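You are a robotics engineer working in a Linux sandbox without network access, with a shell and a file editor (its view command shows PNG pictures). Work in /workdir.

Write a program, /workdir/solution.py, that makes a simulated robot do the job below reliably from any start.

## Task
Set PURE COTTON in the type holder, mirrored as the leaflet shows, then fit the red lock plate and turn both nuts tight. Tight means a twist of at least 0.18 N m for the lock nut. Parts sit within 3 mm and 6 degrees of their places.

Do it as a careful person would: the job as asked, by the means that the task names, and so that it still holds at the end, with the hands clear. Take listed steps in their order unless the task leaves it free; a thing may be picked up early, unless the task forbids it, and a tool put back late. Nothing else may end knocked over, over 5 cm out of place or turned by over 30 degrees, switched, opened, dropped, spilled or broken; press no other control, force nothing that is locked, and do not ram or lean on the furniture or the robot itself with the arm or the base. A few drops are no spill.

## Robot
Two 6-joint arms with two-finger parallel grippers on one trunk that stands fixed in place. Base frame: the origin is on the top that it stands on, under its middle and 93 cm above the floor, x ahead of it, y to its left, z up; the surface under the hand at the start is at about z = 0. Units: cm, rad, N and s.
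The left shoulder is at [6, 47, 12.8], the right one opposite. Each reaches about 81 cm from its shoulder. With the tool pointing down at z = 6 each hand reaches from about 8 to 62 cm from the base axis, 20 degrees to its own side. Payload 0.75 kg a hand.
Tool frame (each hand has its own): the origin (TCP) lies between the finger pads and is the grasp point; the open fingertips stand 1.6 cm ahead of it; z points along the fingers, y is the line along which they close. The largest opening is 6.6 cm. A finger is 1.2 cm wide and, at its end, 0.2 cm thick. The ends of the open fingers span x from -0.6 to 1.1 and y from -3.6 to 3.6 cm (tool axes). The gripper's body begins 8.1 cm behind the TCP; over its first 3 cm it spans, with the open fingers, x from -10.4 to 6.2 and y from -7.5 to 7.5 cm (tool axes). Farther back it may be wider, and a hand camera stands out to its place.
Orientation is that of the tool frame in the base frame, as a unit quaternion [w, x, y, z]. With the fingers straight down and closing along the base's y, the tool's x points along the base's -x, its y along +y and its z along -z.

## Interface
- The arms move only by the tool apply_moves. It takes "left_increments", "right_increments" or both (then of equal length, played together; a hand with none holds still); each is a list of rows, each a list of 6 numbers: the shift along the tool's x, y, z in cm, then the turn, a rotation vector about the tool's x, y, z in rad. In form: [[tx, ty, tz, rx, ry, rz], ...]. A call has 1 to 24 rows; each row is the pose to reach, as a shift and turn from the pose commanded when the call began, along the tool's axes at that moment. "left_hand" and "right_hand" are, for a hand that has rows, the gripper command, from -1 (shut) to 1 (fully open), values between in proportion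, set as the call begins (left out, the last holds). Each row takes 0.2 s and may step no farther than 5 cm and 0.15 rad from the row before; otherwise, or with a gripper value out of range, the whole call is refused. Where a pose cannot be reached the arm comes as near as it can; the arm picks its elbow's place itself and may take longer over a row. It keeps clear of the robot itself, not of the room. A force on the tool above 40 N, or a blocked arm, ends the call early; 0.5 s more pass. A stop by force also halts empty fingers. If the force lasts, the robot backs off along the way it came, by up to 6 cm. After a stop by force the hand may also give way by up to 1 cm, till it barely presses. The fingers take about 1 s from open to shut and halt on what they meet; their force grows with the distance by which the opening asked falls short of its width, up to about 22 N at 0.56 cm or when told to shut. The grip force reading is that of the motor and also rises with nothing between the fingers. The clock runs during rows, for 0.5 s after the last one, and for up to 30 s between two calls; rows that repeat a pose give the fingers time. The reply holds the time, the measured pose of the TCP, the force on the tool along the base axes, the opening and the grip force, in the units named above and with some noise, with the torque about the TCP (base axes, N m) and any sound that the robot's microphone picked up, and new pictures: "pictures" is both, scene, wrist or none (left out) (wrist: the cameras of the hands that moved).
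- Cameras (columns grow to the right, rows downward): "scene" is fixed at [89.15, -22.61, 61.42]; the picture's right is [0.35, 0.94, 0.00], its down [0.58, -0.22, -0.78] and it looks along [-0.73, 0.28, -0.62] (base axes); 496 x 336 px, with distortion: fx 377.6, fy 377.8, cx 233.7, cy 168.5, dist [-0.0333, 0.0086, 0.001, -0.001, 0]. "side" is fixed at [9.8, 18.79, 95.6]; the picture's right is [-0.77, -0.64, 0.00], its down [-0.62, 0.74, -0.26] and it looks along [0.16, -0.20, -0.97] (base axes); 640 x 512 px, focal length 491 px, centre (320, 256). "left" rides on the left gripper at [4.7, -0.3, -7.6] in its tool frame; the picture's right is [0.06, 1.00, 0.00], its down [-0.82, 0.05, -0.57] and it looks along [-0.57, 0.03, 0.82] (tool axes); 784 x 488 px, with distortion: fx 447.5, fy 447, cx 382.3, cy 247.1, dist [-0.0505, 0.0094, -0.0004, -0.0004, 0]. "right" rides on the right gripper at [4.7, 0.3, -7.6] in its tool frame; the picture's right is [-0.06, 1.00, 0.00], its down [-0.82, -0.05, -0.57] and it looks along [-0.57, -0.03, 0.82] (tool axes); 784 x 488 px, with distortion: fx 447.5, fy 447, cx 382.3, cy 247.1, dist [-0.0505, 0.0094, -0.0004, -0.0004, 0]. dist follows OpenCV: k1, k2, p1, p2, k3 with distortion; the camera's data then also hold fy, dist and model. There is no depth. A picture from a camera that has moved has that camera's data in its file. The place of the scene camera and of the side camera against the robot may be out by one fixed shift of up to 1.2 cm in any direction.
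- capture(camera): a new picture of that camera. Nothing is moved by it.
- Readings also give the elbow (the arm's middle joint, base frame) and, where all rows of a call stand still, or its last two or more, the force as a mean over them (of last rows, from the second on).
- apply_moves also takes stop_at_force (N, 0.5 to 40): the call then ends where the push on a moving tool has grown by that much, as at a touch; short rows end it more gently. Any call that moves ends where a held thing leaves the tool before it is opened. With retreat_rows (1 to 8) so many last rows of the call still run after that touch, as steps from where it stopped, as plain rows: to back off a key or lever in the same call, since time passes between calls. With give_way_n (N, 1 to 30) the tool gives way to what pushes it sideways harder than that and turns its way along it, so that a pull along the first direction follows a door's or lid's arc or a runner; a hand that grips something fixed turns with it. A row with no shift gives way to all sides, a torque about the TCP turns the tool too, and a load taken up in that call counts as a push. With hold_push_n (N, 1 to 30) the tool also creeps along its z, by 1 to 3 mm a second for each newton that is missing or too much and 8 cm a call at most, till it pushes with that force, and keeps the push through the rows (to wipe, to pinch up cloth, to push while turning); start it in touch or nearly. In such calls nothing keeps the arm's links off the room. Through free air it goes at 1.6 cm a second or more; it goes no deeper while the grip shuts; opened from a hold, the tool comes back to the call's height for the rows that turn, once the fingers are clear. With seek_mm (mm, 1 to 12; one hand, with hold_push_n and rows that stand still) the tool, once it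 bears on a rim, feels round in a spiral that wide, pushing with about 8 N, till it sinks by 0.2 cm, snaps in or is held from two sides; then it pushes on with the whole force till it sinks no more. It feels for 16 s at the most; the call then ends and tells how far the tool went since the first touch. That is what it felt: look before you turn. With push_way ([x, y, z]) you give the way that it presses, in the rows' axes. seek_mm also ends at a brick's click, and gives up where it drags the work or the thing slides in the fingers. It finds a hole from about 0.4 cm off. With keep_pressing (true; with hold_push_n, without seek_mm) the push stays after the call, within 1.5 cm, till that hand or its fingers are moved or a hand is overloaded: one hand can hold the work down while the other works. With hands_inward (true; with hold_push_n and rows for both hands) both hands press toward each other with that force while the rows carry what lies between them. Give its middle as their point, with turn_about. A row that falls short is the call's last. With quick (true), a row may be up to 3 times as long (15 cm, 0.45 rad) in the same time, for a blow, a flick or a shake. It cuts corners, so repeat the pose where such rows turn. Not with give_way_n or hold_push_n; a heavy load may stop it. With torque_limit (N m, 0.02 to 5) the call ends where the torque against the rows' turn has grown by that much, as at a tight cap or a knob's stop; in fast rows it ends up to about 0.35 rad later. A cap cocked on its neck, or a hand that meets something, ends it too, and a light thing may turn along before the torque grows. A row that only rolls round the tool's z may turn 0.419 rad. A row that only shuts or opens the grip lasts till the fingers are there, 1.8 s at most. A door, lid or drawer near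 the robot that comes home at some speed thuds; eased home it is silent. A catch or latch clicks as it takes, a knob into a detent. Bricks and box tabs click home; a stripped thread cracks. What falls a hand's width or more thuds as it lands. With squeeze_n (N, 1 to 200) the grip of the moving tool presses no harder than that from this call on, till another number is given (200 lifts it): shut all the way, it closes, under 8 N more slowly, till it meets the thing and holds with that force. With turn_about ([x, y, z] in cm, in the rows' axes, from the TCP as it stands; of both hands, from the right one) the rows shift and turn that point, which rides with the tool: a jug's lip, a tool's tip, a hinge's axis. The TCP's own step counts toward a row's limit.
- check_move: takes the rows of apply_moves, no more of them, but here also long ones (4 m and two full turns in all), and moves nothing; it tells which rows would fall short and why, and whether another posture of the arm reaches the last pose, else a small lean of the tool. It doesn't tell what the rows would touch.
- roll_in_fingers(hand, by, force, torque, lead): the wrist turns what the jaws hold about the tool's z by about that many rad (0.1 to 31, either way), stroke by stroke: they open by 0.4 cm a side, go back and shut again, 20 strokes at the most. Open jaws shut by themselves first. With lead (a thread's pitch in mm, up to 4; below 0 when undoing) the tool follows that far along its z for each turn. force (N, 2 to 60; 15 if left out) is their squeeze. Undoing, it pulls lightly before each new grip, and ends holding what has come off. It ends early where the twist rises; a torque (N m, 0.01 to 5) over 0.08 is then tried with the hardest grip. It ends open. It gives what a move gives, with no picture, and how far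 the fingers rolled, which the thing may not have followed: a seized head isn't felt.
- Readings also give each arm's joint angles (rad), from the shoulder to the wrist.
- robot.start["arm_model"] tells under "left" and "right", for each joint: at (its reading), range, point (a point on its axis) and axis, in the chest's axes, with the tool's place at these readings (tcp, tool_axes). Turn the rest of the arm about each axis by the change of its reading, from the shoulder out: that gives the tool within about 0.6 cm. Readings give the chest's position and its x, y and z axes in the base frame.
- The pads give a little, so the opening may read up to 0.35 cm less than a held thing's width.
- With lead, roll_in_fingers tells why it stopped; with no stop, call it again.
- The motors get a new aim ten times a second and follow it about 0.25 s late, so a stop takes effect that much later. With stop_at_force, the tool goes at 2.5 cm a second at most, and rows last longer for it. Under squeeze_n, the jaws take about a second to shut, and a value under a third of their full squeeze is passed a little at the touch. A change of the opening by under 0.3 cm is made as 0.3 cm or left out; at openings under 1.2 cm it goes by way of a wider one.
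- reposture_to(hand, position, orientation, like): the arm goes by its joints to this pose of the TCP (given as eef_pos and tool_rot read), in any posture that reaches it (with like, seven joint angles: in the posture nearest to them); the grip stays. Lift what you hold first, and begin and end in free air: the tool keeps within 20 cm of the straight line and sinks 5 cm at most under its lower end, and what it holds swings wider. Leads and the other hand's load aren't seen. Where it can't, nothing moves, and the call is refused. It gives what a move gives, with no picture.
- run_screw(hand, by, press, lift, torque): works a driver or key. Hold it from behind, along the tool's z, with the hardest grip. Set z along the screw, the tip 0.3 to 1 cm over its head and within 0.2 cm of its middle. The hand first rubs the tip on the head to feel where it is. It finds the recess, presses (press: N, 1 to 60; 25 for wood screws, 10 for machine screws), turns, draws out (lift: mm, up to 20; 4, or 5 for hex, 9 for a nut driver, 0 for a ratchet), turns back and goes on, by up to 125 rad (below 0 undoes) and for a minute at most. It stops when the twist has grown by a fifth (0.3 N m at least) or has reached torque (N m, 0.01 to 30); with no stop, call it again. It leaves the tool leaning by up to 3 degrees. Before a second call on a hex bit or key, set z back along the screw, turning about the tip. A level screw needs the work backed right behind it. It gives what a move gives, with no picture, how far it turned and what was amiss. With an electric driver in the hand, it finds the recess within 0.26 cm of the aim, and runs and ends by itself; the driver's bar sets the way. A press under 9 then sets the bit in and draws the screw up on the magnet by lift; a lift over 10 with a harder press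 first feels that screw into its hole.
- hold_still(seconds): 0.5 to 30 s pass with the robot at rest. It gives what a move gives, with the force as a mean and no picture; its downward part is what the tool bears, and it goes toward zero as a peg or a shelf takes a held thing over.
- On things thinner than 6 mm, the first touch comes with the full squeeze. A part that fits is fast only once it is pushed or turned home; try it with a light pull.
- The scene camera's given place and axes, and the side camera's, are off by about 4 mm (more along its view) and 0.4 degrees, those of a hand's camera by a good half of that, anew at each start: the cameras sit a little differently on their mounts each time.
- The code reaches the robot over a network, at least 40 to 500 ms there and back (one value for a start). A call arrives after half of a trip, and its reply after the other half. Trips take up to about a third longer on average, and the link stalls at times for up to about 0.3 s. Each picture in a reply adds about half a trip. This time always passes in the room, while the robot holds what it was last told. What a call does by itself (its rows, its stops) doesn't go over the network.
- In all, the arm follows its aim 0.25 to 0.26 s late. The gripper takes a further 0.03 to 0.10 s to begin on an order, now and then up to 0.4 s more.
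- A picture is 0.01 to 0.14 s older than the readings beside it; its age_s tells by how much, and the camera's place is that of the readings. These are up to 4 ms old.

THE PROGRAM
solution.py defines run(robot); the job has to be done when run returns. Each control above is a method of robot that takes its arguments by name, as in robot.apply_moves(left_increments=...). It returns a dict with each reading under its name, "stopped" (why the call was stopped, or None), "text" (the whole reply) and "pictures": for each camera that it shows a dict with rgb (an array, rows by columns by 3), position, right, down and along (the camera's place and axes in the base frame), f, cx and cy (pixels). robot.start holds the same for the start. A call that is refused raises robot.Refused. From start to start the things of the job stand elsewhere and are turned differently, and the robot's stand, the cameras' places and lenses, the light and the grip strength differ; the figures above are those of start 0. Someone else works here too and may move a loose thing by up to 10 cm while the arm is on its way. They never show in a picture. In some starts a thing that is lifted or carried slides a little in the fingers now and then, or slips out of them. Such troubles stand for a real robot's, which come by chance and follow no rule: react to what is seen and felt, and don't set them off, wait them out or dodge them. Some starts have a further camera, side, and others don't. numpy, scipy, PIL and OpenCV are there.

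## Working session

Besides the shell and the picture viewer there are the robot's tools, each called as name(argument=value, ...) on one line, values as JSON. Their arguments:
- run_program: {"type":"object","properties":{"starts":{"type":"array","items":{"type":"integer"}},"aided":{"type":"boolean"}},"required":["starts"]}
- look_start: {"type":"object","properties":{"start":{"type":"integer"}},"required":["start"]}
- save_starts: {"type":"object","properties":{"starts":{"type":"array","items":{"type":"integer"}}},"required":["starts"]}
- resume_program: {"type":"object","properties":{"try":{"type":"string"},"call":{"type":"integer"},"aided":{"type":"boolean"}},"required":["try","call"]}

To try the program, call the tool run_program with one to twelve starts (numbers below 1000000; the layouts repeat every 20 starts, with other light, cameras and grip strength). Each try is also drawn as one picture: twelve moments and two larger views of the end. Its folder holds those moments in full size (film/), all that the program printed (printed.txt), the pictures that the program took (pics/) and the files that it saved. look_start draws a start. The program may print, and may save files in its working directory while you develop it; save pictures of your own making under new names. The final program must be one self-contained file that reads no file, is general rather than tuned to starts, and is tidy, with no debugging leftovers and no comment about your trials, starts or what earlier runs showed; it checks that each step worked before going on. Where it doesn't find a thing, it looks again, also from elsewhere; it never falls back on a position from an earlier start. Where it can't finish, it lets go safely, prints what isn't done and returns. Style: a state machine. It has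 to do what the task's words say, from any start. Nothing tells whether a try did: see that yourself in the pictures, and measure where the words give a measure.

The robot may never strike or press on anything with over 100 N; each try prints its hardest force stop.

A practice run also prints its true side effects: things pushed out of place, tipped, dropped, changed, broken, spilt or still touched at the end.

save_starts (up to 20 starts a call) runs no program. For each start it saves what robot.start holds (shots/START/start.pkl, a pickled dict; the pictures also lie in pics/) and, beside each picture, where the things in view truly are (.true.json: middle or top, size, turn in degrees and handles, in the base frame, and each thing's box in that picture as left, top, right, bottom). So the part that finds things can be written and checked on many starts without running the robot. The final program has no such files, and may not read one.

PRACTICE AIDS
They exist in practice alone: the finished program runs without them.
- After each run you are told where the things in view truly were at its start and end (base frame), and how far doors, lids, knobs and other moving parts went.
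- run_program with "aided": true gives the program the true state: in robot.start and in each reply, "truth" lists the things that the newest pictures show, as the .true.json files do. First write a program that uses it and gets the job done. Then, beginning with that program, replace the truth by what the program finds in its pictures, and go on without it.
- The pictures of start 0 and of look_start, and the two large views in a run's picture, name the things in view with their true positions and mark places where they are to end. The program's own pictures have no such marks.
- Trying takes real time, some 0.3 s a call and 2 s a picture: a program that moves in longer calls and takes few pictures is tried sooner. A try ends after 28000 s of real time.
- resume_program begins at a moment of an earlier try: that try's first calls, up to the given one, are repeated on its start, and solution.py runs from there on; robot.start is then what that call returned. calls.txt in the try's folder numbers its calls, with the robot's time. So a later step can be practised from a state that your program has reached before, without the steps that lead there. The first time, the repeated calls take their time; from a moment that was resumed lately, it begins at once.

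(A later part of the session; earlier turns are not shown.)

```bash
cd /workdir && cat src/a_geom.py src/b_shapes.py src/e_arm.py
```

```text
"""Set PURE COTTON in the type holder, fit the lock plate and tighten both nuts.

Lengths are in cm and angles in rad. A pose is a 4x4 matrix. The arms' readings are corrected by a
model that is fitted to pictures of the holder; every grasp and every fit is guided by the hand's camera.
"""
import collections
import itertools

import cv2
import numpy as np
from scipy.optimize import least_squares
from scipy.spatial.transform import Rotation

X, Y, Z = np.eye(3)
DEG = np.pi / 180


# ---------------------------------------------------------------- geometry

def rot(vector):
    return cv2.Rodrigues(np.asarray(vector, float))[0]


def rotvec(matrix):
    return Rotation.from_matrix(matrix).as_rotvec()


def pose(rotation=np.eye(3), position=(0, 0, 0)):
    """One pose, or an array of poses from arrays of rotations or positions."""
    out = np.zeros(np.broadcast_shapes(np.shape(rotation)[:-2], np.shape(position)[:-1]) + (4, 4))
    out[..., :3, :3], out[..., :3, 3], out[..., 3, 3] = rotation, position, 1
    return out


def shift(x, y, z):
    return pose(position=(x, y, z))


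def flat_pose(x, y, z, yaw):
    return pose(rot(Z * yaw), (x, y, z))


def inv(T):
    return np.linalg.inv(T)


def apply(T, points):
    return np.asarray(points, float) @ T[:3, :3].T + T[:3, 3]


def carry(poses, points):
    """The points as they stand at each of an array of poses."""
    return points @ np.swapaxes(poses[..., :3, :3], -1, -2) + poses[..., None, :3, 3]


def twist_to_pose(twist):
    return pose(rot(twist[3:]), twist[:3])


def pose_to_twist(T):
    return np.r_[T[:3, 3], rotvec(T[:3, :3])]


def yaw_of(T):
    return np.arctan2(T[1, 0], T[0, 0])


def tilt_of(T):
    return np.arccos(np.clip(T[2, 2], -1, 1))


def unit(vector):
    return vector / (np.linalg.norm(vector, axis=-1, keepdims=True) + 1e-12)


def norm(vector):
    return np.linalg.norm(vector, axis=-1)


def wrap(angle, period=2 * np.pi):
    return (angle + period / 2) % period - period / 2


def angle_between(a, b):
    return np.arccos(np.clip((unit(a) * unit(b)).sum(-1), -1, 1))


def turn_between(a, b):
    """The shortest rotation that takes direction a to direction b."""
    axis = np.cross(a, b)
    return rot(unit(axis) * np.arctan2(norm(axis), np.dot(a, b)))


def corners(low, high):
    return grid(*zip(low, high))


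def grid(*steps):
    return np.array(list(itertools.product(*steps)), float)


def box_distance(points, low, high):
    """Signed distance of points from an axis-aligned box."""
    d = np.maximum(np.asarray(low) - points, points - np.asarray(high))
    return norm(np.maximum(d, 0)) + np.minimum(d.max(-1), 0)


# ---------------------------------------------------------------- the parts and the hand

class Shape:
    """Edge points with their directions, solid boxes that hide them, and upright round posts."""

    def __init__(self, lines=(), boxes=(), rings=(), posts=(), cover=None, spacing=0.25):
        self.boxes, self.posts = list(boxes), list(posts)
        self.cover = self.boxes if cover is None else cover
        points, tangents = [np.zeros((0, 3))], [np.zeros((0, 3))]
        for a, b in lines:
            a, b = np.array(a, float), np.array(b, float)
            count = max(1, int(round(norm(b - a) / spacing)))
            points.append(a + np.outer((np.arange(count) + 0.7) / (count + 0.4), b - a))
            tangents.append(np.tile(unit(b - a), (count, 1)))
        for centre, radius, count in rings:
            angles = np.arange(count) * 2 * np.pi / count
            points.append(centre + radius * np.c_[np.cos(angles), np.sin(angles), 0 * angles])
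            tangents.append(np.c_[-np.sin(angles), np.cos(angles), 0 * angles])
        self.points, self.tangents = np.vstack(points), np.vstack(tangents)

    def outline(self, eye):
        points, tangents = [self.points], [self.tangents]
        for x, y, radius, low, high in self.posts:
            to_eye = (eye - (x, y, 0)) * (1, 1, 0)
            if norm(to_eye) > 1.3 * radius:
                angle = np.arccos(radius / norm(to_eye))
                for side in (-1, 1):
                    foot = (x, y, 0) + rot(Z * side * angle) @ unit(to_eye) * radius
                    points.append(foot + np.outer(np.linspace(low, high, 6), Z))
                    tangents.append(np.tile(Z, (6, 1)))
        return np.vstack(points), np.vstack(tangents)


def box_lines(low, high):
    points = corners(low, high)
    return [(a, b) for a, b in itertools.combinations(points, 2) if (a != b).sum() == 1]


def holder_shape(whole, wall=1.96, wall_back=-8.8, outer=4.49):
    """The holder with all its edges, or only with the crosswise ones, which tell its ends apart."""
    length, width = HOLDER_SIZE / 2
    lines = [((x, -outer, wall), (x, outer, wall)) for x in (wall_back, WALL_X)]
    lines += [((RAIL_END, -1.06, z), (RAIL_END, 1.06, z)) for z in (FLOOR, RAIL)]
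    boxes = [((-length, -width, 0), (length, width, FLOOR)), ((wall_back, -outer, 0), (WALL_X, outer, wall)),
             ((WALL_X, -1.06, 0), (RAIL_END, 1.06, RAIL)),
             ((WALL_X, 3.45, 0), (RAIL_END, outer, RAIL)), ((WALL_X, -outer, 0), (RAIL_END, -3.45, RAIL))]
    for s in (1, -1):
        lines += [((s * length, -width, z), (s * length, width, z)) for z in (0, FLOOR)]
        lines += [((-length, s * width, z), (length, s * width, z)) for z in (0, FLOOR)]
        lines += [((WALL_X, s * y, z), (RAIL_END, s * y, z))
                  for y, z in ((outer, RAIL), (3.455, RAIL), (1.06, RAIL), (3.41, FLOOR), (1.1, FLOOR))]
        lines += [((RAIL_END, s * y, FLOOR), (RAIL_END, s * y, RAIL)) for y in (3.45, 1.06)]
        lines += [((RAIL_END, s * 3.45, z), (RAIL_END, s * outer, z)) for z in (FLOOR, RAIL)]
        lines += [((WALL_X, s * 1.1, FLOOR), (WALL_X, s * 3.41, FLOOR))]
    lines = [(a, b) for a, b in lines if whole or a[0] == b[0]]
    return Shape(lines, boxes, posts=[(STUD_X, s * STUD_Y, 0.285, FLOOR + 0.5, 2.9) for s in (1, -1)], spacing=0.35)


def arc(x, y, half_width, half_height, first, last):
    angles = np.linspace(first, last, 25) * DEG
    return list(zip(x + half_width * np.cos(angles), y + half_height * np.sin(angles)))


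def glyph_picture(strokes, per_cm):
    """A type's face, 3 cm square with y running down the rows: 1 on the raised strokes, 0 elsewhere."""
    picture = np.zeros((300, 300), np.uint8)
    for line in strokes:
        line = np.array(line, float)
        side = unit(np.gradient(line, axis=0))[:, ::-1] * (0.145, -0.145)
        for quad in np.stack([line[:-1] + side[:-1], line[1:] + side[1:], line[1:] - side[1:], line[:-1] - side[:-1]], 1):
            cv2.fillConvexPoly(picture, np.int32(np.round(quad * 1600 + 149.5 * 16)), 1, cv2.LINE_8, 4)
    picture[:60] = picture[240:] = 0
    return cv2.resize(picture.astype(np.float32), (3 * per_cm,) * 2, interpolation=cv2.INTER_AREA)


class Kind:
    """What is known about one sort of part. Its frame lies in the middle of its foot.

    It looks the same after a turn by `period`. The fingers may close along any of `closings`, but only
    along the first `fitting` of them to put it in its place; their tips go `depth` beyond its middle.
    """

    def __init__(self, name, size, shape, hull, closings, fitting=1, depth=0., period=2 * np.pi):
        self.name, self.size, self.shape, self.hull = name, np.array(size), shape, hull
        self.closings, self.fitting, self.depth, self.period = closings, fitting, depth, period
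        self.middle = self.size * (0, 0, 0.5)
        self.turns = [pose(rot(Z * angle)) for angle in np.arange(0, 2 * np.pi - 0.01, period)]


def block_kind(size):
    """A type whose face has not been seen."""
    low, high = np.multiply(size, (-0.5, -0.5, 0)), np.multiply(size, (0.5, 0.5, 1))
    return Kind('type', size, Shape(box_lines(low, high), [(low, high)], spacing=0.2), corners(low, high), [X, Y, Z], 0)


def type_kind(name, width, strokes, period=2 * np.pi):
    low, high = (-width / 2, -TYPE_BODY / 2, 0), (width / 2, TYPE_BODY / 2, TYPE_SHOULDER)
    lines, hull = box_lines(low, high), [corners(low, high)]
    for contour in cv2.findContours(glyph_picture(strokes, 100).astype(np.uint8), cv2.RETR_LIST, cv2.CHAIN_APPROX_NONE)[0]:
        points = (cv2.approxPolyDP(contour, 1.5, True)[:, 0] - 149.5) / 100
        points = np.c_[points, np.full(len(points), TYPE_HEIGHT)]
        lines += [(a, b) for a, b in zip(points, np.roll(points, 1, 0)) if norm(a - b) > 0.1]
        hull.append(points)
    shape = Shape(lines, [(low, high)], spacing=0.2)
    kind = Kind(name, (width, TYPE_BODY, TYPE_HEIGHT), shape, np.vstack(hull), [Y, X, Z], period=period)
    kind.glyph = glyph_picture(strokes, 40)
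    return kind


def plate_kind(half_width=2.45, half_length=4.5, height=0.9, pad=2.75):
    box = (-half_width, -half_length, 0), (half_width, half_length, height)
    lines = box_lines(*box) + [((-pad, s * 1.25, 0.85), (-pad, s * 3.25, 0.85)) for s in (1, -1)]
    holes = [((PLATE_HOLE_X, s * STUD_Y, height), 0.36, 16) for s in (1, -1)]
    return Kind('lock plate', (2 * half_width, 2 * half_length, height), Shape(lines, [box], holes), corners(*box), [X], depth=0.1)


def nut_kind(radius=1.23, height=1.3):
    boxes = [((-x, -y, 0), (x, y, height - 0.05)) for x, y in arc(0, 0, radius, radius, 0, 90)[2::4]]
    rings = [((0, 0, height - 0.06), radius, 40), ((0, 0, 0.12), radius, 28), ((0, 0, height), 0.355, 16)]
    shape = Shape([], boxes, rings, [(0, 0, radius, 0.2, height - 0.2)])
    hull = np.array([(x, y, z) for x, y in arc(0, 0, radius, radius, 0, 360) for z in (0.04, height - 0.04)])
    closings = [rot(Z * angle * DEG) @ X for angle in range(0, 180, 20)]
    return Kind('lock nut', (2.5, 2.5, height), shape, hull, closings, len(closings), 0.25, 30 * DEG)


MAT_TOP, MAT_SIZE = 1.12, np.array([33., 46.])
TYPE_BODY, TYPE_SHOULDER, TYPE_HEIGHT, PLATE_HOLE_X = 2.2, 2.12, 2.3, 0.9

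# The holder's x runs from its end wall to its studs; heights count from its underside.
FLOOR, RAIL, WALL_X, RAIL_END, ROW_Y = 1.0, 1.9, -8.0, 3.32, 2.257
STUD_X, STUD_Y, STUD_TOP = 7.2, 2.8, 3.1
HOLDER_SIZE = np.array([17.76, 9.2])
HOLDER, HOLDER_ENDS = holder_shape(True), holder_shape(False)
PLATE, NUT, BLOCK = plate_kind(), nut_kind(), block_kind((2.05, 2.05, 2.15))

# The mirrored glyphs, as the middle lines of their strokes.
TYPES = {kind.name: kind for kind in [
    type_kind('diamond', 2.1, [[(-0.355 + d, 0.36 + d), (0.355 + d, -0.36 + d)] for d in (-0.255, -0.085, 0.085, 0.255)], np.pi),
    type_kind('E', 1.6, [[(0.5, -0.9), (0.5, 0.9)], [(-0.65, 0.75), (0.5, 0.75)], [(-0.52, 0), (0.5, 0)],
                         [(-0.65, -0.75), (0.5, -0.75)]]),
    type_kind('R', 1.8, [[(0.6, -0.9), (0.6, 0.9)], [(0.6, 0.75)] + arc(-0.22, 0.365, 0.385, 0.385, 90, 270) + [(0.6, -0.02)],
                         [(0.03, -0.05), (-0.68, -1.0)]]),
    type_kind('U', 2.0, [[(-0.69, 0.9)] + arc(0, -0.15, 0.69, 0.6, 180, 360) + [(0.69, 0.9)]]),
    type_kind('P', 1.7, [[(0.55, -0.9), (0.55, 0.9)], [(0.55, 0.75)] + arc(-0.13, 0.33, 0.42, 0.42, 90, 270) + [(0.55, -0.09)]]),
    type_kind('N', 1.9, [[(-0.65, -0.9), (-0.65, 0.9)], [(0.65, -0.9), (0.65, 0.9)], [(-0.63, -0.87), (0.63, 0.87)]], np.pi),
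    type_kind('O', 2.0, [arc(0, 0, 0.73, 0.75, -10, 190), arc(0, 0, 0.73, 0.75, 170, 370)], np.pi),
    type_kind('T', 1.7, [[(-0.7, 0.75), (0.7, 0.75)], [(0, -0.9), (0, 0.75)]]),
    type_kind('C', 1.8, [arc(-0.06, 0, 0.69, 0.75, -135, 135)])]}

# Each row from the holder's end wall toward the studs, and the side of the holder that it is on.
ROWS = [(['diamond', 'E', 'R', 'U', 'P', 'diamond'], 1), (list('NOTTOC'), -1)]

# In the tool frame. A finger's y is counted outward from its pad.
TIP = np.array([0.3, 0, 1.62])
CAMERA_MOUNT = {'left': twist_to_pose([4.7, -0.3, -7.6, -0.4902, -0.4608, 1.4595]),
                'right': twist_to_pose([4.7, 0.3, -7.6, -0.4685, -0.4977, 1.5744])}
FINGER_EDGES = np.array([[(0.88, 0.31, 1.38), (1.42, 1.43, -1.3)], [(0.55, 0, 1.63), (-0.05, 0, 1.57)],
                         [(-0.34, 0.04, 1.05), (-2.12, 0.52, -4)]])
FINGER_SOLIDS = [np.array([(0.85, 0, 1.65), (0.85, 0.25, 1.6), (-0.22, 0, 1.6), (1.88, 2.35, -3.5), (1.9, 0.25, -3.5),
                           (-2.3, 0.55, -4.6), (-2.3, 3, -4.6), (1.5, 0.4, -5.5)]),
                 corners((0, 0.7, -6), (2.2, 3.7, -4.05))]
# Points on the fingers, and on the side of the hand's body that faces the work.
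FINGER_POINTS = np.array([np.add(tip, t * np.subtract(root, tip)) for t in (0, 0.1, 0.22, 0.4, 0.6, 0.8, 1) for tip, root in [
    ((0.85, 0, 1.62), (1.9, 0.25, -3.5)), ((0.85, 0.25, 1.62), (1.9, 2.35, -3.5)),
    ((-0.25, 0, 1.62), (-2.1, 0.5, -3.5)), ((-0.25, 0.25, 1.62), (-2.1, 2.5, -3.5))]])
BODY_POINTS = np.vstack([grid((-2.2, 0, 2.2), (-5.5, -2.8, 2.8, 5.5), [-4.2]), grid((-2, 2), np.linspace(-7.5, 7.5, 7), [-7.1]),
                         grid((4.4, 6.4), (-1.5, 1.5), [-7]), grid((-10.4,), (-2.5, 0, 2.5), (-9.5, -13)),
                         grid((-7.6,), (-2.5, 0, 2.5), [-8.7]), grid((-4.8,), (-2.5, 0, 2.5), [-7.9]),
                         grid((-4, 4), (-4, 4), (-12, -20))])


def on_fingers(points, gap):
    """Points of one finger as they stand on both at this opening."""
    return [(np.asarray(points) + (0, gap / 2, 0)) * (1, side, 1) for side in (1, -1)]


# ---------------------------------------------------------------- the arms

def turns(axis, angles):
    """Rotations about one of the coordinate axes, for an array of angles."""
    angles = np.asarray(angles, float)
    out = np.zeros(angles.shape + (3, 3))
    i, j = (axis + 1) % 3, (axis + 2) % 3
    out[..., axis, axis] = 1
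    out[..., i, i] = out[..., j, j] = np.cos(angles)
    out[..., j, i] = np.sin(angles)
    out[..., i, j] = -out[..., j, i]
    return out


class Kinematics:
    """Closed-form kinematics of one arm; the left arm is the mirror image of the right."""
    JOINTS = [0, 1, 3, 4, 5, 6]
    TOOL_AXES = np.array([[0, 0, 1.], [0, 1, 0], [-1, 0, 0]])

    def __init__(self, side, start):
        model = start['arm_model'][side]
        points = np.array(model['point'])
        self.mirror = np.diag([1, -1 if side == 'left' else 1, 1, 1.])
        self.shoulder = points[1] + start['chest position']
        upper = points[3] - points[1]
        self.upper, self.fore, self.hand = norm(upper), norm(points[5] - points[3]), norm(model['tcp'] - points[5])
        reach = turns(2, model['at'][0]).T @ self.mirror[:3, :3] @ upper
        self.crank = np.arctan2(reach[0], reach[2]) - model['at'][1]
        self.limits = np.array(model['range'])[self.JOINTS]

    def forward(self, q):
        q = np.moveaxis(q, -1, 0)
        upper = turns(2, q[0]) @ turns(1, q[1] + self.crank)
        fore = turns(2, q[0]) @ turns(1, q[1] + q[2] - np.pi / 2)
        tool = fore @ turns(0, q[3]) @ turns(1, q[4]) @ turns(0, q[5]) @ self.TOOL_AXES
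        place = upper[..., 2] * self.upper + fore[..., 0] * self.fore + tool[..., 2] * self.hand
        return shift(*self.shoulder) @ self.mirror @ pose(tool, place) @ self.mirror

    def inverse(self, T):
        """Joint angles for one pose or an array of poses, and by how much the arm is short of stretched."""
        T = self.mirror @ shift(*-self.shoulder) @ T @ self.mirror
        wrist = T[..., :3, 3] - self.hand * T[..., :3, 2]
        swing, distance = np.arctan2(wrist[..., 1], wrist[..., 0]), norm(wrist)
        bend = np.arccos(np.clip((distance ** 2 - self.upper ** 2 - self.fore ** 2) / (2 * self.upper * self.fore), -1, 1))
        lift = (np.arctan2(norm(wrist[..., :2]), wrist[..., 2]) - self.crank
                - np.arctan2(self.fore * np.sin(bend), self.upper + self.fore * np.cos(bend)))
        fore = turns(2, swing) @ turns(1, lift + bend + self.crank - np.pi / 2)
        M = np.swapaxes(fore, -1, -2) @ T[..., :3, :3] @ self.TOOL_AXES.T
        q = np.stack([swing, lift, bend + self.crank, np.arctan2(M[..., 1, 0], -M[..., 2, 0]),
                      np.arccos(np.clip(M[..., 0, 0], -1, 1)), np.arctan2(M[..., 0, 1], M[..., 0, 2])], -1)
        return q, self.upper + self.fore - distance


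class Calibration:
    """Kalman filter over each arm's joint offsets and camera mount, and the holder's place on the mat."""
    PER_ARM = np.array([0.012, 0.015, 0.02, 0.05, 0.05, 0.05, 0.25, 0.25, 0.25, 0.005, 0.005, 0.005])
    PLAY = np.array([0.08, 0.08, 0.09, 0.007, 0.007, 0.005])

    def __init__(self):
        self.mean = np.zeros(27)
        self.covariance = np.diag(np.r_[self.PER_ARM, self.PER_ARM, 3, 3, 0.2] ** 2)

    def holder(self, mean=None):
        x, y, yaw = (self.mean if mean is None else mean)[24:]
        return flat_pose(x, y, MAT_TOP, yaw)

    def put_holder(self, T, spread):
        self.mean[24:] = T[0, 3], T[1, 3], yaw_of(T)
        self.covariance[24:] = self.covariance[:, 24:] = 0
        self.loosen_holder(spread)

    def loosen_holder(self, spread):
        self.covariance[24:, 24:] += np.diag(np.array([spread, spread, spread / 10]) ** 2)

    def linearise(self, predict):
        """A predicted pose, and how it changes (along its own axes) with the filter's state."""
        base = predict(self.mean)
        back = inv(base)
        J = np.zeros((6, len(self.mean)))
        for k in range(len(self.mean)):
            D = (back @ predict(self.mean + 1e-5 * (np.arange(len(self.mean)) == k))) / 1e-5
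            J[:, k] = D[0, 3], D[1, 3], D[2, 3], D[2, 1], D[0, 2], D[1, 0]
        return base, J

    def doubt(self, predict):
        """The covariance of a predicted pose."""
        J = self.linearise(predict)[1]
        return J @ self.covariance @ J.T + np.diag(self.PLAY ** 2)

    def update(self, predict, measured, info, play, gate=40):
        """Take in a measured pose unless it is too far from the predicted one."""
        noise = np.linalg.inv(info + np.diag([0.1] * 3 + [10] * 3)) + np.diag(np.square(play))
        before = self.mean.copy()
        for _ in range(2):
            predicted, J = self.linearise(predict)
            miss = pose_to_twist(inv(predicted) @ measured) + J @ (self.mean - before)
            total = J @ self.covariance @ J.T + noise
            if miss @ np.linalg.solve(total, miss) > gate:
                self.mean = before
                return False
            gain = self.covariance @ J.T @ np.linalg.inv(total)
            self.mean = before + gain @ miss
        self.covariance = self.covariance - gain @ total @ gain.T
        return True


class Trouble(Exception):
    """A step did not go as it should."""


class Arm:
    """One arm. Poses given to and returned by it are true ones, as far as the calibration knows.

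    `load` is the part that it holds, with its pose in the tool frame.
    """
    FULL_GAP = 6.6

    def __init__(self, side, link, calibration):
        self.side, self.link, self.calibration = side, link, calibration
        self.kinematics = Kinematics(side, link.reading)
        self.first = 0 if side == 'left' else 12
        self.command = self.read_pose()
        self.load = self.open_view = None
        self.calibrated, self.surveyed = False, 0

    def read(self, name):
        return self.link.reading[f'{self.side}_{name}']

    def read_pose(self):
        w, x, y, z = self.read('tool_rot')
        return pose(Rotation.from_quat([x, y, z, w]).as_matrix(), self.read('eef_pos'))

    @property
    def joints(self):
        return self.kinematics.inverse(self.command)[0]

    @property
    def offsets(self):
        return self.calibration.mean[self.first:self.first + 6]

    @property
    def gap(self):
        return self.read('finger_gap')

    @property
    def twist(self):
        """The torque that resists the tool's rolling forward."""
        return -np.dot(self.read('wrist_torque'), self.read_pose()[:3, 2])

    def mount(self, mean=None):
        mean = self.calibration.mean if mean is None else mean
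        return CAMERA_MOUNT[self.side] @ twist_to_pose(mean[self.first + 6:self.first + 12])

    def tool_model(self):
        """The tool's present true pose as a function of the calibration's state."""
        q = self.kinematics.inverse(self.read_pose())[0]
        return lambda mean: self.kinematics.forward(q + mean[self.first:self.first + 6])

    @property
    def tool(self):
        return self.tool_model()(self.calibration.mean)

    @property
    def carried(self):
        return Part(self.load.kind, self.tool @ self.load.pose)

    def joints_for(self, T):
        return self.kinematics.inverse(T)[0] - self.offsets

    def can_reach(self, T, slack=1.0):
        q, left = self.kinematics.inverse(T)
        q = q - self.offsets
        low, high = self.kinematics.limits.T
        return (left > slack) & (q > low + 0.13).all(-1) & (q < high - 0.13).all(-1) & (q[..., 4] > 0.3) & (abs(q[..., 3]) < 1.7)

    def effort(self, T):
        """Roughly the seconds that it takes to get to a pose."""
        return (abs(self.joints_for(T) - self.joints) * (2.5, 2.5, 2, 1.4, 1.4, 1.4)).max(-1)

    def path(self, stations, step):
        """Commanded poses that take the joints through these stations in steps that a row can make."""
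        out = []
        for a, b in zip(stations, stations[1:]):
            for count in range(1, 200):
                poses = self.kinematics.forward(np.linspace(a, b, count + 1))
                steps = inv(poses[:-1]) @ poses[1:]
                if norm(steps[:, :3, 3]).max() <= step and norm(rotvec(steps[:, :3, :3])).max() <= 0.14:
                    break
            out += list(poses[1:])
        return out

    def play(self, poses, opening=None, **options):
        """Send commanded poses (as they would be read); returns why the arm stopped early, if it did."""
        if opening is not None:
            options[f'{self.side}_hand'] = float(np.clip(2 * opening / self.FULL_GAP - 1, -1, 1))
        stopped = None
        for first in range(0, len(poses), 24):
            batch = poses[first:first + 24]
            options[f'{self.side}_increments'] = [pose_to_twist(inv(self.command) @ T).tolist() for T in batch]
            reply = self.link.call('apply_moves', **options)
            stopped = reply['stopped'] or ('out of reach' if 'out of reach' in reply['text'] else None)
            self.command = self.read_pose() if stopped else batch[-1]
            if stopped:
                break
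        if self.load and self.gap < 1.2:
            raise Trouble(f'the {self.load.kind.name} slipped out of the {self.side} hand')
        return stopped

    def follow(self, stations, step=4., **options):
        poses = self.path([self.joints] + list(stations), step)
        stopped = self.play(poses + poses[-1:], **options)
        if stopped:
            raise Trouble(f'the {self.side} arm was stopped: {stopped}')

    def nudge(self, target, step=0.5, **options):
        """Move the command by as much as the tool is off the target, but never upward.

        The shoulder sticks when it has to turn back, and the elbow then throws the tool sideways.
        """
        here, there = self.read_pose(), self.kinematics.forward(self.joints_for(target))
        by = there[:3, 3] - here[:3, 3]
        by[2] = min(by[2], 0)
        goal = pose(there[:3, :3] @ here[:3, :3].T @ self.command[:3, :3], self.command[:3, 3] + by)
        self.follow([self.kinematics.inverse(goal)[0]], step, **options)

    def lift(self, by, **options):
        """Go straight along `by`, first putting the command as far ahead of the tool as it was behind."""
        here = self.read_pose()
        lag = (here[:3, 3] - self.command[:3, 3]) * (here[2, 3] > self.command[2, 3])
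        first = shift(*lag * (1, 1, 2)) @ self.command
        self.follow(self.kinematics.inverse(np.array([first, shift(*by) @ first]))[0], 2., **options)

    def roll(self, by, rate, sink=0., **options):
        """Turn the last joint alone, at `rate` a row."""
        shares = np.linspace(0, 1, int(np.ceil(abs(by) / rate)) + 1)[1:]
        poses = [self.command @ pose(rot(Z * by * share), Z * sink * share) for share in shares]
        return self.play(poses + poses[-1:], **options)

    def grip(self, opening, rows=3):
        self.play([self.command] * rows, opening)

    def look(self):
        """A picture from the hand's camera, with its calibrated pose and the fingers masked out."""
        view = View(self.link.robot.capture(camera=self.side)['pictures'][self.side])
        tool = self.tool_model()
        view.camera_model = lambda mean: tool(mean) @ self.mount(mean)
        view.pose = view.camera_model(self.calibration.mean)
        self.hide_fingers(view)
        return view

    def hide_fingers(self, view):
        for solid in FINGER_SOLIDS:
            for points in on_fingers(solid, self.gap):
                view.clear &= ~view.shadow(apply(view.pose @ inv(self.mount()), points), 4)

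    def would_show(self, tools, points):
        """For each tool pose and each point, whether a type there would be seen well enough to be read."""
        cameras = tools @ self.mount()
        pixels = self.open_view.pixels(carry(inv(cameras), points))
        rays = cameras[:, None, :3, 3] - points
        return self.open_view.sees(pixels) & (norm(rays) < 36) & (angle_between(rays, Z) < 42 * DEG)

    def calibrate_mount(self, picture):
        """Find where the camera sits from the outline of the open fingers."""
        view = View(picture)
        fingers = Body(Shape([line for lines in on_fingers(FINGER_EDGES, self.gap) for line in lines], spacing=0.15), np.eye(4))
        view.pose = self.mount()
        self.open_view = View(picture)
        self.hide_fingers(self.open_view)
        self.open_view.clear = cv2.distanceTransform(np.uint8(self.open_view.clear), cv2.DIST_L2, 3) > 32
        doubt = np.diag(self.calibration.PER_ARM[6:] ** 2)
        best = 0, None, None
        for offset in np.vstack([np.zeros(3), corners((-0.22,) * 3, (0.22,) * 3)]):
            mount, info = fit(view, [fingers], (20, 12, 7, 4, 2), doubt=doubt, start=view.pose @ shift(*offset))
            if fingers.score > best[0]:
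                best = fingers.score, mount, info
        return best[0] > 0.7 and self.calibration.update(self.mount, best[1], best[2], [0.02, 0.02, 0.03, 0.002, 0.002, 0.002])


class Link:
    """The robot and its newest readings."""

    def __init__(self, robot):
        self.robot, self.reading = robot, robot.start

    def call(self, name, **arguments):
        self.reading = getattr(self.robot, name)(**arguments)
        return self.reading
```

```bash
cd /workdir && cat src/c_vision.py src/d_find.py
```

```text
# ---------------------------------------------------------------- pictures and edge fitting

class View:
    """One undistorted picture. `pose` is the camera's (axes: right, down, along) in the base frame."""

    def __init__(self, picture):
        self.K = np.array([[picture['f'], 0, picture['cx']], [0, picture.get('fy', picture['f']), picture['cy']], [0, 0, 1.]])
        self.focal = np.array([self.K[0, 0], self.K[1, 1]])
        self.rgb = cv2.undistort(np.ascontiguousarray(picture['rgb']), self.K, np.array(picture.get('dist', np.zeros(5)), float))
        self.size = np.array(self.rgb.shape[1::-1])
        u, _, vt = np.linalg.svd(np.c_[picture['right'], picture['down'], picture['along']])
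        self.pose = pose(u @ vt, picture['position'])
        self.tone = np.sqrt(self.rgb.astype(np.float32) + 12)
        self.clear = np.zeros(self.rgb.shape[:2], bool)
        self.clear[4:-4, 4:-4] = True
        self._strength = None
        self.sort_colours()

    def sort_colours(self):
        """Masks of the green mat, of brass and of the red plate; the mat sets the white balance."""
        r, g, b = cv2.split(cv2.GaussianBlur(self.rgb.astype(np.float32), (0, 0), 0.8) + 4)
        green = (g > 1.1 * r) & (g > 1.03 * b)
        if green.sum() > 2000:
            r, b = r * 0.72 / np.median(r[green] / g[green]), b * 0.78 / np.median(b[green] / g[green])
        self.grey = (r + g + b) / 3
        self.yellow = (1 - b / np.minimum(r, g)) * (r > 0.85 * g) * (g > 0.5 * r)
        self.green = (g > 1.19 * r) & (g > 1.08 * b)
        self.brass = self.yellow > 0.36
        self.red = (r > 1.9 * g) & (r > 1.9 * b)

    def pixels(self, in_camera):
        return in_camera[..., :2] / np.maximum(in_camera[..., 2:], 0.3) * self.focal + self.K[:2, 2]

    def project(self, points):
        return self.pixels(apply(inv(self.pose), points))

    def on_plane(self, pixels, z):
        rays = (np.atleast_2d(pixels) - self.K[:2, 2]) / self.focal
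        rays = np.c_[rays, np.ones(len(rays))] @ self.pose[:3, :3].T
        return self.pose[:3, 3] + rays * ((z - self.pose[2, 3]) / np.minimum(rays[:, 2:], -1e-3))

    def sample(self, image, pixels):
        grid = np.asarray(pixels, np.float32).reshape(-1, pixels.shape[-2], 2)
        out = cv2.remap(image, grid, None, cv2.INTER_LINEAR, borderMode=cv2.BORDER_REPLICATE)
        return out.reshape(pixels.shape[:-1] + image.shape[2:])

    def sees(self, pixels):
        at = np.clip(np.round(pixels), 0, self.size - 1).astype(int)
        return self.clear[at[..., 1], at[..., 0]]

    def scale(self, point):
        """Pixels per cm at a point."""
        return self.focal[0] / max(apply(inv(self.pose), point)[2], 1)

    def shadow(self, points, margin=0):
        """The part of the picture that a convex thing with these corners fills, widened by some pixels."""
        mask = np.zeros(self.clear.shape, np.uint8)
        hull = cv2.convexHull(np.round(np.clip(self.project(points), -5000, 5000)).astype(np.int32))
        cv2.fillConvexPoly(mask, hull, 1)
        if margin >= 1:
            cv2.polylines(mask, [hull], True, 1, 2 * int(margin))
        return mask > 0

    def rectify(self, image, T, xs, ys):
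        """The image as it lies on the xy plane of T (rows go with y), and where that plane is in sight."""
        pixels = self.project(apply(T, np.stack(np.meshgrid(xs, ys, [0.]), -1)[:, :, 0]))
        return self.sample(image.astype(np.float32), pixels), self.sees(pixels)

    def edge_maps(self):
        """Half-size maps of how much like an edge each spot is, for eight directions of the edge's normal."""
        if self._strength is None:
            small = cv2.pyrDown(self.tone)
            gx, gy = cv2.Sobel(small, cv2.CV_32F, 1, 0) / 8, cv2.Sobel(small, cv2.CV_32F, 0, 1) / 8
            maps = []
            for angle in np.arange(8) * np.pi / 8:
                c, s = np.float32(np.cos(angle)), np.float32(np.sin(angle))
                g = np.maximum(norm(gx * c + gy * s) - 0.7 * norm(gy * c - gx * s), 0)
                maps.append(cv2.GaussianBlur(cv2.dilate(g / (g + 0.35), np.ones((2, 2))), (0, 0), 1.2))
            self._strength = np.array(maps)
        return self._strength

    def find_edges(self, pixels, normals, reach):
        """Offset along each normal to the likeliest edge within reach, and that edge's strength."""
        steps = np.arange(-reach - 1.5, reach + 1.51, 0.5)
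        line = pixels[:, None] + steps[:, None] * normals[:, None]
        side = np.c_[-normals[:, 1], normals[:, 0]][:, None]
        profile = sum(self.sample(self.tone, line + k * side) for k in (-1.5, 0, 1.5)) / 3
        slope = norm(profile[:, 4:] - profile[:, :-4])
        steps = steps[3:-3]
        before, here, after = slope[:, :-2], slope[:, 1:-1], slope[:, 2:]
        peaks = here * ((here >= after) & (here > before))
        best = (np.sqrt(peaks) * np.exp(-0.5 * (steps / (0.8 * reach)) ** 2)).argmax(1)
        at = np.arange(len(best)), best
        fine = 0.25 * (before[at] - after[at]) / np.minimum(before[at] - 2 * here[at] + after[at], -1e-6)
        return steps[best] + np.clip(fine, -0.5, 0.5), peaks[at]


class Body:
    """A shape at a pose, with how far (shift and turn along its own axes) a fit may move it.

    The pose is in the base frame, or in the camera's frame if the body is held.
    """

    def __init__(self, shape, T, spread=None, held=False):
        self.shape, self.pose, self.held = shape, T.copy(), held
        self.spread = np.maximum(np.zeros(6) if spread is None else spread, 1e-5)
        self.score, self.count, self.error = 0., 0, np.zeros(6)

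    def in_camera(self, camera):
        return self.pose if self.held else inv(camera) @ self.pose


def blocked(eye, points, boxes):
    rays = points - eye
    rays = np.where(abs(rays) < 1e-9, 1e-9, rays)
    out = np.zeros(len(points), bool)
    for low, high in boxes:
        a, b = (np.add(low, 0.015) - eye) / rays, (np.subtract(high, 0.015) - eye) / rays
        out |= np.maximum(np.minimum(a, b).max(1), 0) < np.minimum(np.maximum(a, b).min(1), 1)
    return out


def visible_edges(view, camera, body, others):
    """The body's edge points that the camera can see: own coordinates, pixels and picture normals."""
    T = body.in_camera(camera)
    eye = inv(T)[:3, 3]
    points, tangents = body.shape.outline(eye)
    seen = apply(T, points)
    pixels = view.pixels(seen)
    along = view.pixels(seen + 0.01 * tangents @ T[:3, :3].T) - pixels
    good = (seen[:, 2] > 2) & view.sees(pixels) & (norm(along) * seen[:, 2] > 0.002 * view.focal[0])
    good &= ~blocked(eye, points, body.shape.boxes)
    for other in others:
        if other is not body and good.any():
            back = inv(other.in_camera(camera))
            good[good] = ~blocked(back[:3, 3], apply(back, seen[good]), other.shape.cover)
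    along = unit(along[good])
    return points[good], pixels[good], np.c_[along[:, 1], -along[:, 0]]


def fit(view, bodies, reaches=(6, 4, 3, 2), cover=(), doubt=None, start=None):
    """Move the bodies so that their edges lie on the picture's; sets each one's pose, score and error.

    With `doubt`, the covariance of the view's pose, the camera moves too, beginning at `start`.
    Returns the camera's pose and the information matrix of that pose which the picture gave.
    """
    camera = view.pose if start is None else start
    prior = np.diag(np.concatenate([np.full(6, 1e-5)] + [b.spread for b in bodies]) ** -2.)
    if doubt is not None:
        prior[:6, :6] = np.linalg.inv(doubt)
    moved = np.r_[pose_to_twist(inv(view.pose) @ camera), np.zeros(6 * len(bodies))]
    info = np.zeros_like(prior)
    everything = list(bodies) + list(cover)
    for reach in reaches:
        matches = []
        for body in bodies:
            points, pixels, normals = visible_edges(view, camera, body, everything)
            body.count = len(points)
            offset, strength = view.find_edges(pixels, normals, reach) if len(points) else (np.zeros(0), np.zeros(0))
            weight = np.clip((strength - 0.2) / 0.5, 0, 1)
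            matches.append((points, pixels + offset[:, None] * normals, normals, weight))
        for _ in range(3):
            info[:] = 0
            pull = np.zeros(len(prior))
            for k, (body, (points, targets, normals, weight)) in enumerate(zip(bodies, matches)):
                T = body.in_camera(camera)
                seen = apply(T, points)
                miss = ((view.pixels(seen) - targets) * normals).sum(1)
                slope = normals * view.focal / seen[:, 2:]
                slope = np.c_[slope, -(slope * seen[:, :2]).sum(1) / seen[:, 2]]
                own = slope @ T[:3, :3]
                J = np.c_[-slope, -np.cross(seen, slope), own, np.cross(points, own)]
                if body.held:
                    J[:, :6] = 0
                scale = max(0.6, reach / 4)
                w = weight / (1 + (miss / scale) ** 2) / (3 * scale) ** 2
                at = np.r_[:6, 6 * k + 6:6 * k + 12]
                info[np.ix_(at, at)] += J.T @ (J * w[:, None])
                pull[at] += J.T @ (w * miss)
                body.score = float((weight * np.exp(-0.5 * (miss / 1.1) ** 2)).sum() / max(len(points), 8))
            step = -np.linalg.solve(info + prior, pull + prior @ moved)
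            moved += step
            camera = camera @ twist_to_pose(step[:6])
            for k, body in enumerate(bodies):
                body.pose = body.pose @ twist_to_pose(step[6 * k + 6:6 * k + 12])
    covariance = np.linalg.inv(info + prior)
    for k, body in enumerate(bodies):
        body.error = np.sqrt(np.diag(covariance))[6 * k + 6:6 * k + 12]
    return camera, np.linalg.inv(covariance[:6, :6]) - prior[:6, :6]


def best_shifts(view, pixels, normals, reach, rolls=(0,), keep=3):
    """The rolls (about the picture's centre) and shifts that put most of these edge points on edges."""
    maps = view.edge_maps()
    steps = np.arange(-(reach // 3), reach // 3 + 1) * 3.
    grid = np.stack(np.meshgrid(steps, steps), -1).reshape(-1, 2)
    found = []
    for roll in rolls:
        turn = rot(Z * roll)[:2, :2]
        bins = np.round((np.arctan2(normals[:, 1], normals[:, 0]) + roll) / (np.pi / 8)).astype(int) % 8
        moved = (pixels - view.K[:2, 2]) @ turn.T + view.K[:2, 2] + grid[:, None]
        at = np.clip(np.round(moved / 2), 0, np.array(maps.shape[:0:-1]) - 1).astype(int)
        score = np.where(view.sees(moved), maps[bins, at[..., 1], at[..., 0]], 0.15).mean(1)
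        table = score.reshape(len(steps), -1).astype(np.float32)
        for i in np.flatnonzero(table == cv2.dilate(table, np.ones((3, 3)))):
            found.append((score[i], roll, grid[i]))
    return sorted(found, key=lambda f: -f[0])[:keep]


def camera_guesses(view, bodies, reach, rolls=(0,), keep=3, cover=()):
    """Camera poses, turned a little from the view's, under which the bodies' edges meet the picture's."""
    edges = [visible_edges(view, view.pose, body, list(bodies) + list(cover)) for body in bodies]
    pixels, normals = np.vstack([e[1] for e in edges]), np.vstack([e[2] for e in edges])
    if len(pixels) < 8:
        return [view.pose]
    every = max(1, len(pixels) // 200)
    middle = pixels.mean(0) - view.K[:2, 2]
    out = []
    for _, roll, by in best_shifts(view, pixels[::every], normals[::every], reach, rolls, keep):
        rolled = rot(Z * roll)[:2, :2] @ middle
        turn = turn_between(unit(np.r_[rolled / view.focal, 1]), unit(np.r_[(rolled + by) / view.focal, 1]))
        out.append(view.pose @ pose((turn @ rot(Z * roll)).T))
    return out


# ---------------------------------------------------------------- finding things in pictures

class Part:
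    """A loose part. It is not `sure` while only a patch of its colour has been seen."""

    def __init__(self, kind, T, sure=True, distance=0.):
        self.kind, self.pose, self.sure, self.distance = kind, T, sure, distance

    @property
    def centre(self):
        return apply(self.pose, self.kind.middle)

    @property
    def hull(self):
        return apply(self.pose, self.kind.hull)

    @property
    def upright(self):
        return self.sure and self.kind.fitting > 0 and tilt_of(self.pose) < 6 * DEG


GROUND = np.arange(0, 70, 0.25), np.arange(-42, 42, 0.25)
GROUND_POINTS = np.stack(np.meshgrid(*GROUND, [0.]), -1)[:, :, 0]


def beyond_mat(mat, points):
    """How far points lie outside the mat's edge; negative on the mat."""
    return box_distance(apply(inv(mat), points)[..., :2], -MAT_SIZE / 2, MAT_SIZE / 2)


def best_rectangle(evidence, size, yaws, z):
    """The rectangle on the ground with most evidence inside and least around it: (score, pose)."""
    steps = np.arange(-int(2 * norm(size)) - 6, int(2 * norm(size)) + 7) / 4
    spots = np.stack(np.meshgrid(steps, steps), -1)
    best = -1, None
    for yaw in yaws:
        outside = box_distance(spots @ rot(Z * yaw)[:2, :2], -size / 2, size / 2)
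        kernel = np.clip(-4 * outside, -1, 1) * (outside < 1.5)
        score = cv2.filter2D(evidence.astype(np.float32), -1, kernel / abs(kernel).sum(), borderType=cv2.BORDER_CONSTANT)
        at = np.unravel_index(score.argmax(), score.shape)
        if score[at] > best[0]:
            best = score[at], flat_pose(*GROUND_POINTS[at][:2], z, yaw)
    return best


def find_mat(views):
    green, seen = np.moveaxis([view.rectify(view.green, shift(0, 0, MAT_TOP), *GROUND) for view in views], 1, 0)
    share = (green * seen).sum(0) / np.maximum(seen.sum(0), 1)
    evidence = (np.minimum(3 * share, 1.5) - 0.5) * seen.any(0)
    score, mat = best_rectangle(evidence, MAT_SIZE, np.arange(-12, 13) * DEG, 0)
    return mat if score > 0.25 else None


def find_holder(view, mat):
    """The holder's rough pose, which may be half a turn out, as the grey rectangle on the mat."""
    evidence = np.where(view.green, -1., np.where(view.brass | view.red, 0.4, 1))
    evidence, seen = view.rectify(evidence, shift(0, 0, MAT_TOP + FLOOR), *GROUND)
    on_mat = np.clip(-beyond_mat(mat, GROUND_POINTS) / 2, 0, 1)
    evidence = np.where(evidence > 0, evidence * on_mat, 2 * evidence) * seen
    score, holder = best_rectangle(evidence, HOLDER_SIZE + 0.6, np.arange(0, 180, 3) * DEG, MAT_TOP)
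    return holder if score > 0.3 else None


class Glyphs:
    """Every type's face in every turn, to be matched with pictures of a plane at ten pixels a cm."""
    HALF = 13

    def __init__(self):
        steps = np.arange(-self.HALF, self.HALF + 1) / 10
        spots = np.stack(np.meshgrid(steps, steps), -1)
        self.entries = [(kind, yaw) for kind in TYPES.values() for yaw in np.arange(0, kind.period - 0.01, 7.5 * DEG)]
        masks, faces = [], []
        for kind, yaw in self.entries:
            own = spots @ rot(Z * yaw)[:2, :2]
            mask = (abs(own) < kind.size[:2] / 2 - 0.05).all(-1)
            face = cv2.remap(cv2.GaussianBlur(kind.glyph, (0, 0), 2.5), np.float32(own * 40 + 59.5), None, cv2.INTER_LINEAR)
            masks.append(mask.ravel() / np.sqrt(mask.sum()))
            faces.append(unit(((face - face[mask].mean()) * mask).ravel()))
        self.masks, self.faces = np.float32(masks).T, np.float32(faces).T

    def read(self, view, plane, half_extent):
        """Faces that lie in the plane this near to its origin, best first: (score, kind, the type's pose)."""
        xs, ys = (np.arange(-count, count + 1) / 10 for count in np.int32(np.multiply(half_extent, 10)) + self.HALF)
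        grey = cv2.GaussianBlur(view.grey, (0, 0), view.scale(plane[:3, 3]) / 30)
        (grey, seen), (brass, _) = (view.rectify(image, plane, xs, ys) for image in (grey, view.yellow > 0.2))
        whole = cv2.erode(np.uint8(seen), cv2.getStructuringElement(cv2.MORPH_ELLIPSE, (19, 19))) > 0
        spots = np.argwhere(((cv2.blur(brass, (13, 13)) > 0.85) & whole)[self.HALF:-self.HALF, self.HALF:-self.HALF])
        if not len(spots):
            return []
        windows = np.lib.stride_tricks.sliding_window_view(grey - grey.mean(), (2 * self.HALF + 1,) * 2)
        patches = windows[spots[:, 0], spots[:, 1]].reshape(len(spots), -1)
        contrast = patches ** 2 @ np.float32(self.masks > 0) - (patches @ self.masks) ** 2
        scores = patches @ self.faces / np.sqrt(np.maximum(contrast, 0) + 3000)
        best, found = scores.max(1), []
        while best.max() > 0.55:
            at = best.argmax()
            kind, yaw = self.entries[scores[at].argmax()]
            row, column = spots[at] + self.HALF
            found.append((best[at], kind, plane @ flat_pose(xs[column], ys[row], -TYPE_HEIGHT, yaw)))
            best[norm(spots - spots[at]) < 15] = 0
        return found


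GLYPHS = Glyphs()
ON_LEVEL = np.array([0.4, 0.4, 0.1, 0.01, 0.01, 0.12])


def fitted(view, kind, T, spread=ON_LEVEL, reaches=(6, 4, 3, 2), cover=()):
    body = Body(kind.shape, T, spread)
    fit(view, [body], reaches, cover)
    return body


def filled(view, kind, T):
    """How much of the part's silhouette has its colour; nothing if too little of it is in sight."""
    shadow = view.shadow(apply(T, kind.hull))
    seen = shadow & view.clear
    return (view.red if kind is PLATE else view.yellow > 0.25)[seen].mean() if seen.sum() > 0.75 * shadow.sum() else 0


def patches_of(view, mask):
    """The mask's connected patches that could be parts: (own mask, middle pixel, area in square cm)."""
    mask = cv2.morphologyEx(np.uint8(mask & view.clear), cv2.MORPH_OPEN, np.ones((3, 3)))
    count, labels, stats, middles = cv2.connectedComponentsWithStats(mask)
    for k in range(1, count):
        area = stats[k, cv2.CC_STAT_AREA] / view.scale(view.on_plane(middles[k], MAT_TOP + 1)[0]) ** 2
        if 2 < area < 90 and stats[k, cv2.CC_STAT_AREA] > 150:
            patch = labels == k
            if ((view.yellow > 0.6) | view.red)[patch].mean() > 0.2:
                yield patch, middles[k], area


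def resting_point(view, pixel, mat, height):
    """The point that a pixel shows, taking it to be this high over the mat or the table."""
    point = view.on_plane(pixel, MAT_TOP + height)[0]
    return point if beyond_mat(mat, point) < 0 else view.on_plane(pixel, height)[0]


def within_bounds(mat, point):
    own = apply(inv(mat), point)[:2]
    return (own > -MAT_SIZE / 2 - (12, 8)).all() and (own < MAT_SIZE / 2 + (3, 12)).all()


def find_types(view, mat, patch):
    footprint = view.on_plane(np.argwhere(patch)[::5, ::-1], MAT_TOP + TYPE_HEIGHT)
    low, high = footprint.min(0), footprint.max(0)
    for _, kind, T in GLYPHS.read(view, shift(*(low + high) / 2), np.clip((high - low)[:2] / 2 - 0.4, 0.2, 6)):
        if beyond_mat(mat, T[:3, 3]) < 0.3:
            alike = {'diamond': (0, 90), 'O': range(0, 180, 15)}.get(kind.name, [0])
            body = max((fitted(view, kind, T @ pose(rot(Z * turn * DEG)), reaches=(3, 2, 2)) for turn in alike), key=lambda b: b.score)
            if body.score > 0.5 and filled(view, kind, body.pose) > 0.85:
                yield Part(kind, body.pose)


def find_flat(view, mat, kind, patch, middle):
    """The nut or the plate if that, lying flat, is what the patch shows."""
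    point = resting_point(view, middle, mat, kind.middle[2])
    starts = [shift(*point - kind.middle)]
    if kind is PLATE:
        _, sides, angle = cv2.minAreaRect(np.float32(view.on_plane(np.argwhere(patch)[::3, ::-1], point[2])[:, :2]))
        yaw = angle * DEG + (sides[0] > sides[1]) * np.pi / 2
        starts = [starts[0] @ pose(rot(Z * (yaw + turn))) for turn in (0, np.pi)]
    spread = ON_LEVEL * (1, 1, 1, 1, 1, kind is PLATE)
    body = max((fitted(view, kind, T, spread, (10, 6, 3, 2)) for T in starts), key=lambda b: b.score)
    shadow = view.shadow(apply(body.pose, kind.hull)) & view.clear
    if body.score > 0.5 and filled(view, kind, body.pose) > 0.85 and (shadow & patch).sum() > 0.8 * (shadow | patch).sum():
        return Part(kind, body.pose)


def uncovered(view, parts):
    """The pixels that none of these parts fills."""
    free = np.ones(view.clear.shape, bool)
    for part in parts:
        free &= ~view.shadow(part.hull, 1 + 0.22 * view.scale(part.centre))
    return free


def find_parts(view, mat, known):
    """The parts in the picture besides the known ones; what does not lie as usual comes back unsure."""
    def patches(mask):
        return [p for p in patches_of(view, mask) if within_bounds(mat, view.on_plane(p[1], 1.1)[0])]

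    free = uncovered(view, known)
    found = [part for patch, _, _ in patches(view.brass & free) for part in find_types(view, mat, patch)]
    for kind, vague, mask, least in ((NUT, BLOCK, view.brass & uncovered(view, found), 2.5), (PLATE, PLATE, view.red, 10)):
        for patch, middle, area in patches(mask & free):
            if area > least:
                rough = shift(*resting_point(view, middle, mat, vague.middle[2]) - vague.middle)
                found.append(find_flat(view, mat, kind, patch, middle) or Part(vague, rough, sure=False))
    for part in found:
        part.distance = norm(part.centre - view.pose[:3, 3])
    return found


class Outline:
    """How far a patch reaches in each direction of a picture, and where nothing cuts it off."""
    WAYS = np.array(arc(0, 0, 1, 1, 0, 360)[:-1])

    def __init__(self, view, patch, free):
        points = np.argwhere(patch)[:, ::-1]
        along = points @ self.WAYS.T
        beyond = np.clip(np.int32(points[along.argmax(0)] + 4 * self.WAYS), 0, view.size - 1)
        self.view, self.reach, self.middle = view, along.max(0) + 0.3, points.mean(0)
        self.whole = (free & view.clear)[beyond[:, 1], beyond[:, 0]]

    def miss(self, points, slip=(0, 0)):
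        """By how many cm the silhouette of the points (or of arrays of them) reaches farther than this."""
        reach = ((self.view.project(points) + slip) @ self.WAYS.T).max(-2)
        return (reach - self.reach) * self.whole / self.view.scale(points.reshape(-1, 3).mean(0))


def outline_at(view, point, colour, known):
    """The outline of the patch of that colour that is nearest to a point, if there is one near it."""
    free = uncovered(view, known)
    aim = view.project(point)
    patch, middle, _ = min(patches_of(view, colour & free), key=lambda p: norm(p[1] - aim), default=(None, aim + 1e4, 0))
    return Outline(view, patch, free) if norm(middle - aim) < 2.5 * view.scale(point) else None


def meeting_point(outlines):
    """The point nearest to the lines of sight through the outlines' middles."""
    eyes = np.array([o.view.pose[:3, 3] for o in outlines])
    rays = unit(np.array([o.view.on_plane(o.middle, 0)[0] for o in outlines]) - eyes)
    across = np.eye(3) - rays[:, :, None] * rays[:, None]
    return np.linalg.lstsq(across.sum(0), np.einsum('nij,nj->i', across, eyes), rcond=None)[0]


def fit_outlines(kind, outlines):
    """The part that best fills the outlines, and its mean miss in cm. A block's size is fitted too."""
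    centre, hull = meeting_point(outlines), kind.hull - kind.middle
    starts = pose(Rotation.random(1500, random_state=1).as_matrix(), centre)
    cost = sum(o.miss(carry(starts, hull)).var(-1) for o in outlines)

    def misses(x, start):
        points = apply(start @ twist_to_pose(x[:6]), hull * (1 + x[6:9] * (kind is BLOCK)))
        slips = x[9:].reshape(-1, 2)
        return np.concatenate([o.miss(points, slip) / 0.05 for o, slip in zip(outlines, slips)] + [x[6:9] / 0.06, x[9:] / 2])

    results = [(least_squares(misses, np.zeros(9 + 2 * len(outlines)), args=(start,), loss='soft_l1', diff_step=None,
                              x_scale='jac', max_nfev=25), start) for start in starts[np.argsort(cost)[:8]]]
    result, start = min(results, key=lambda r: r[0].cost)
    if kind is BLOCK:
        kind = block_kind(kind.size * (1 + result.x[6:9]))
    miss = 0.05 * abs(result.fun[:24 * len(outlines)]).sum() / max(sum(o.whole.sum() for o in outlines), 1)
    return Part(kind, start @ twist_to_pose(result.x[:6]) @ shift(*-kind.middle)), miss


def levelled(part, within=9 * DEG):
    """The part with the axis that is nearly upright made quite upright, if it has one."""
    axes = np.vstack([part.pose[:3, :3].T, -part.pose[:3, :3].T])
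    up = axes[axes[:, 2].argmax()]
    if up[2] > np.cos(within):
        part.pose = pose(turn_between(up, Z) @ part.pose[:3, :3], part.centre) @ shift(*-part.kind.middle)
    return part


def read_block(block, views, outward):
    """The type that a block is, if a view shows its face.

    Else it stays a block, whose face is taken to be on the side that was seen worst.
    """
    faces, guesses = [], []
    for k, sign in itertools.product(range(3), (1, -1)):
        normal, along = sign * np.eye(3)[k], np.eye(3)[k - 1]
        size = np.roll(block.kind.size, 1 - k)[[0, 2, 1]]
        plane = block.pose @ pose(np.c_[along, np.cross(normal, along), normal], block.kind.middle + normal * size[2] / 2)
        slants = [angle_between(plane[:3, 2], view.pose[:3, 3] - plane[:3, 3]) for view in views]
        likely = (min(slants) > 68 * DEG) + 0.5 * (plane[2, 2] > -0.8) + 0.2 * plane[:3, 2] @ outward
        guesses.append((likely, Part(block_kind(size), plane @ shift(0, 0, -size[2]))))
        for view, slant in zip(views, slants):
            for score, kind, T in GLYPHS.read(view, plane @ shift(0, 0, 0.08), (0.4, 0.4))[:1] if slant < 72 * DEG else []:
                askew = wrap(yaw_of(inv(plane) @ T), np.pi / 2)
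                if score > 0.68 and abs(askew) < 17 * DEG:
                    faces.append((score, Part(kind, T @ pose(rot(-Z * askew)))))
    return max(faces or guesses, key=lambda option: option[0])[1]


def identify(vague, outlines, outward):
    """What part, lying in any way, these outlines from different sides show; None if it is none."""
    part, miss = min((fit_outlines(kind, outlines) for kind in ([PLATE] if vague is PLATE else [BLOCK, NUT])), key=lambda r: r[1])
    views = [o.view for o in outlines]
    if miss > 0.11:
        return None
    if part.kind in (NUT, PLATE):
        flips = [pose(rot(axis * np.pi), part.kind.middle) @ shift(*-part.kind.middle) for axis in (0 * X, X, Y, Z)]
        options = [part.pose @ flip for flip in flips if (part.pose @ flip)[2, 2] >= 0]
        spread = np.array([0.2, 0.2, 0.2, 0.03, 0.03, 0.03])
        part.pose = max(options, key=lambda T: sum(fitted(view, part.kind, T, spread).score for view in views))
        return levelled(part)
    return read_block(levelled(part), views, outward) if 1.35 < part.kind.size.min() < part.kind.size.max() < 2.65 else None


def searched(view, part, spread, reach, cover):
    """The best fit of a part that may have been shifted over its level by some pixels."""
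    bodies = []
    for camera in [view.pose] + camera_guesses(view, [Body(part.kind.shape, part.pose)], reach, cover=cover):
        moved = apply(view.pose @ inv(camera), part.centre)
        start = shift(*view.on_plane(view.project(moved), part.centre[2])[0] - part.centre) @ part.pose
        bodies.append(fitted(view, part.kind, start, spread, cover=cover))
    return max(bodies, key=lambda body: body.score)
```

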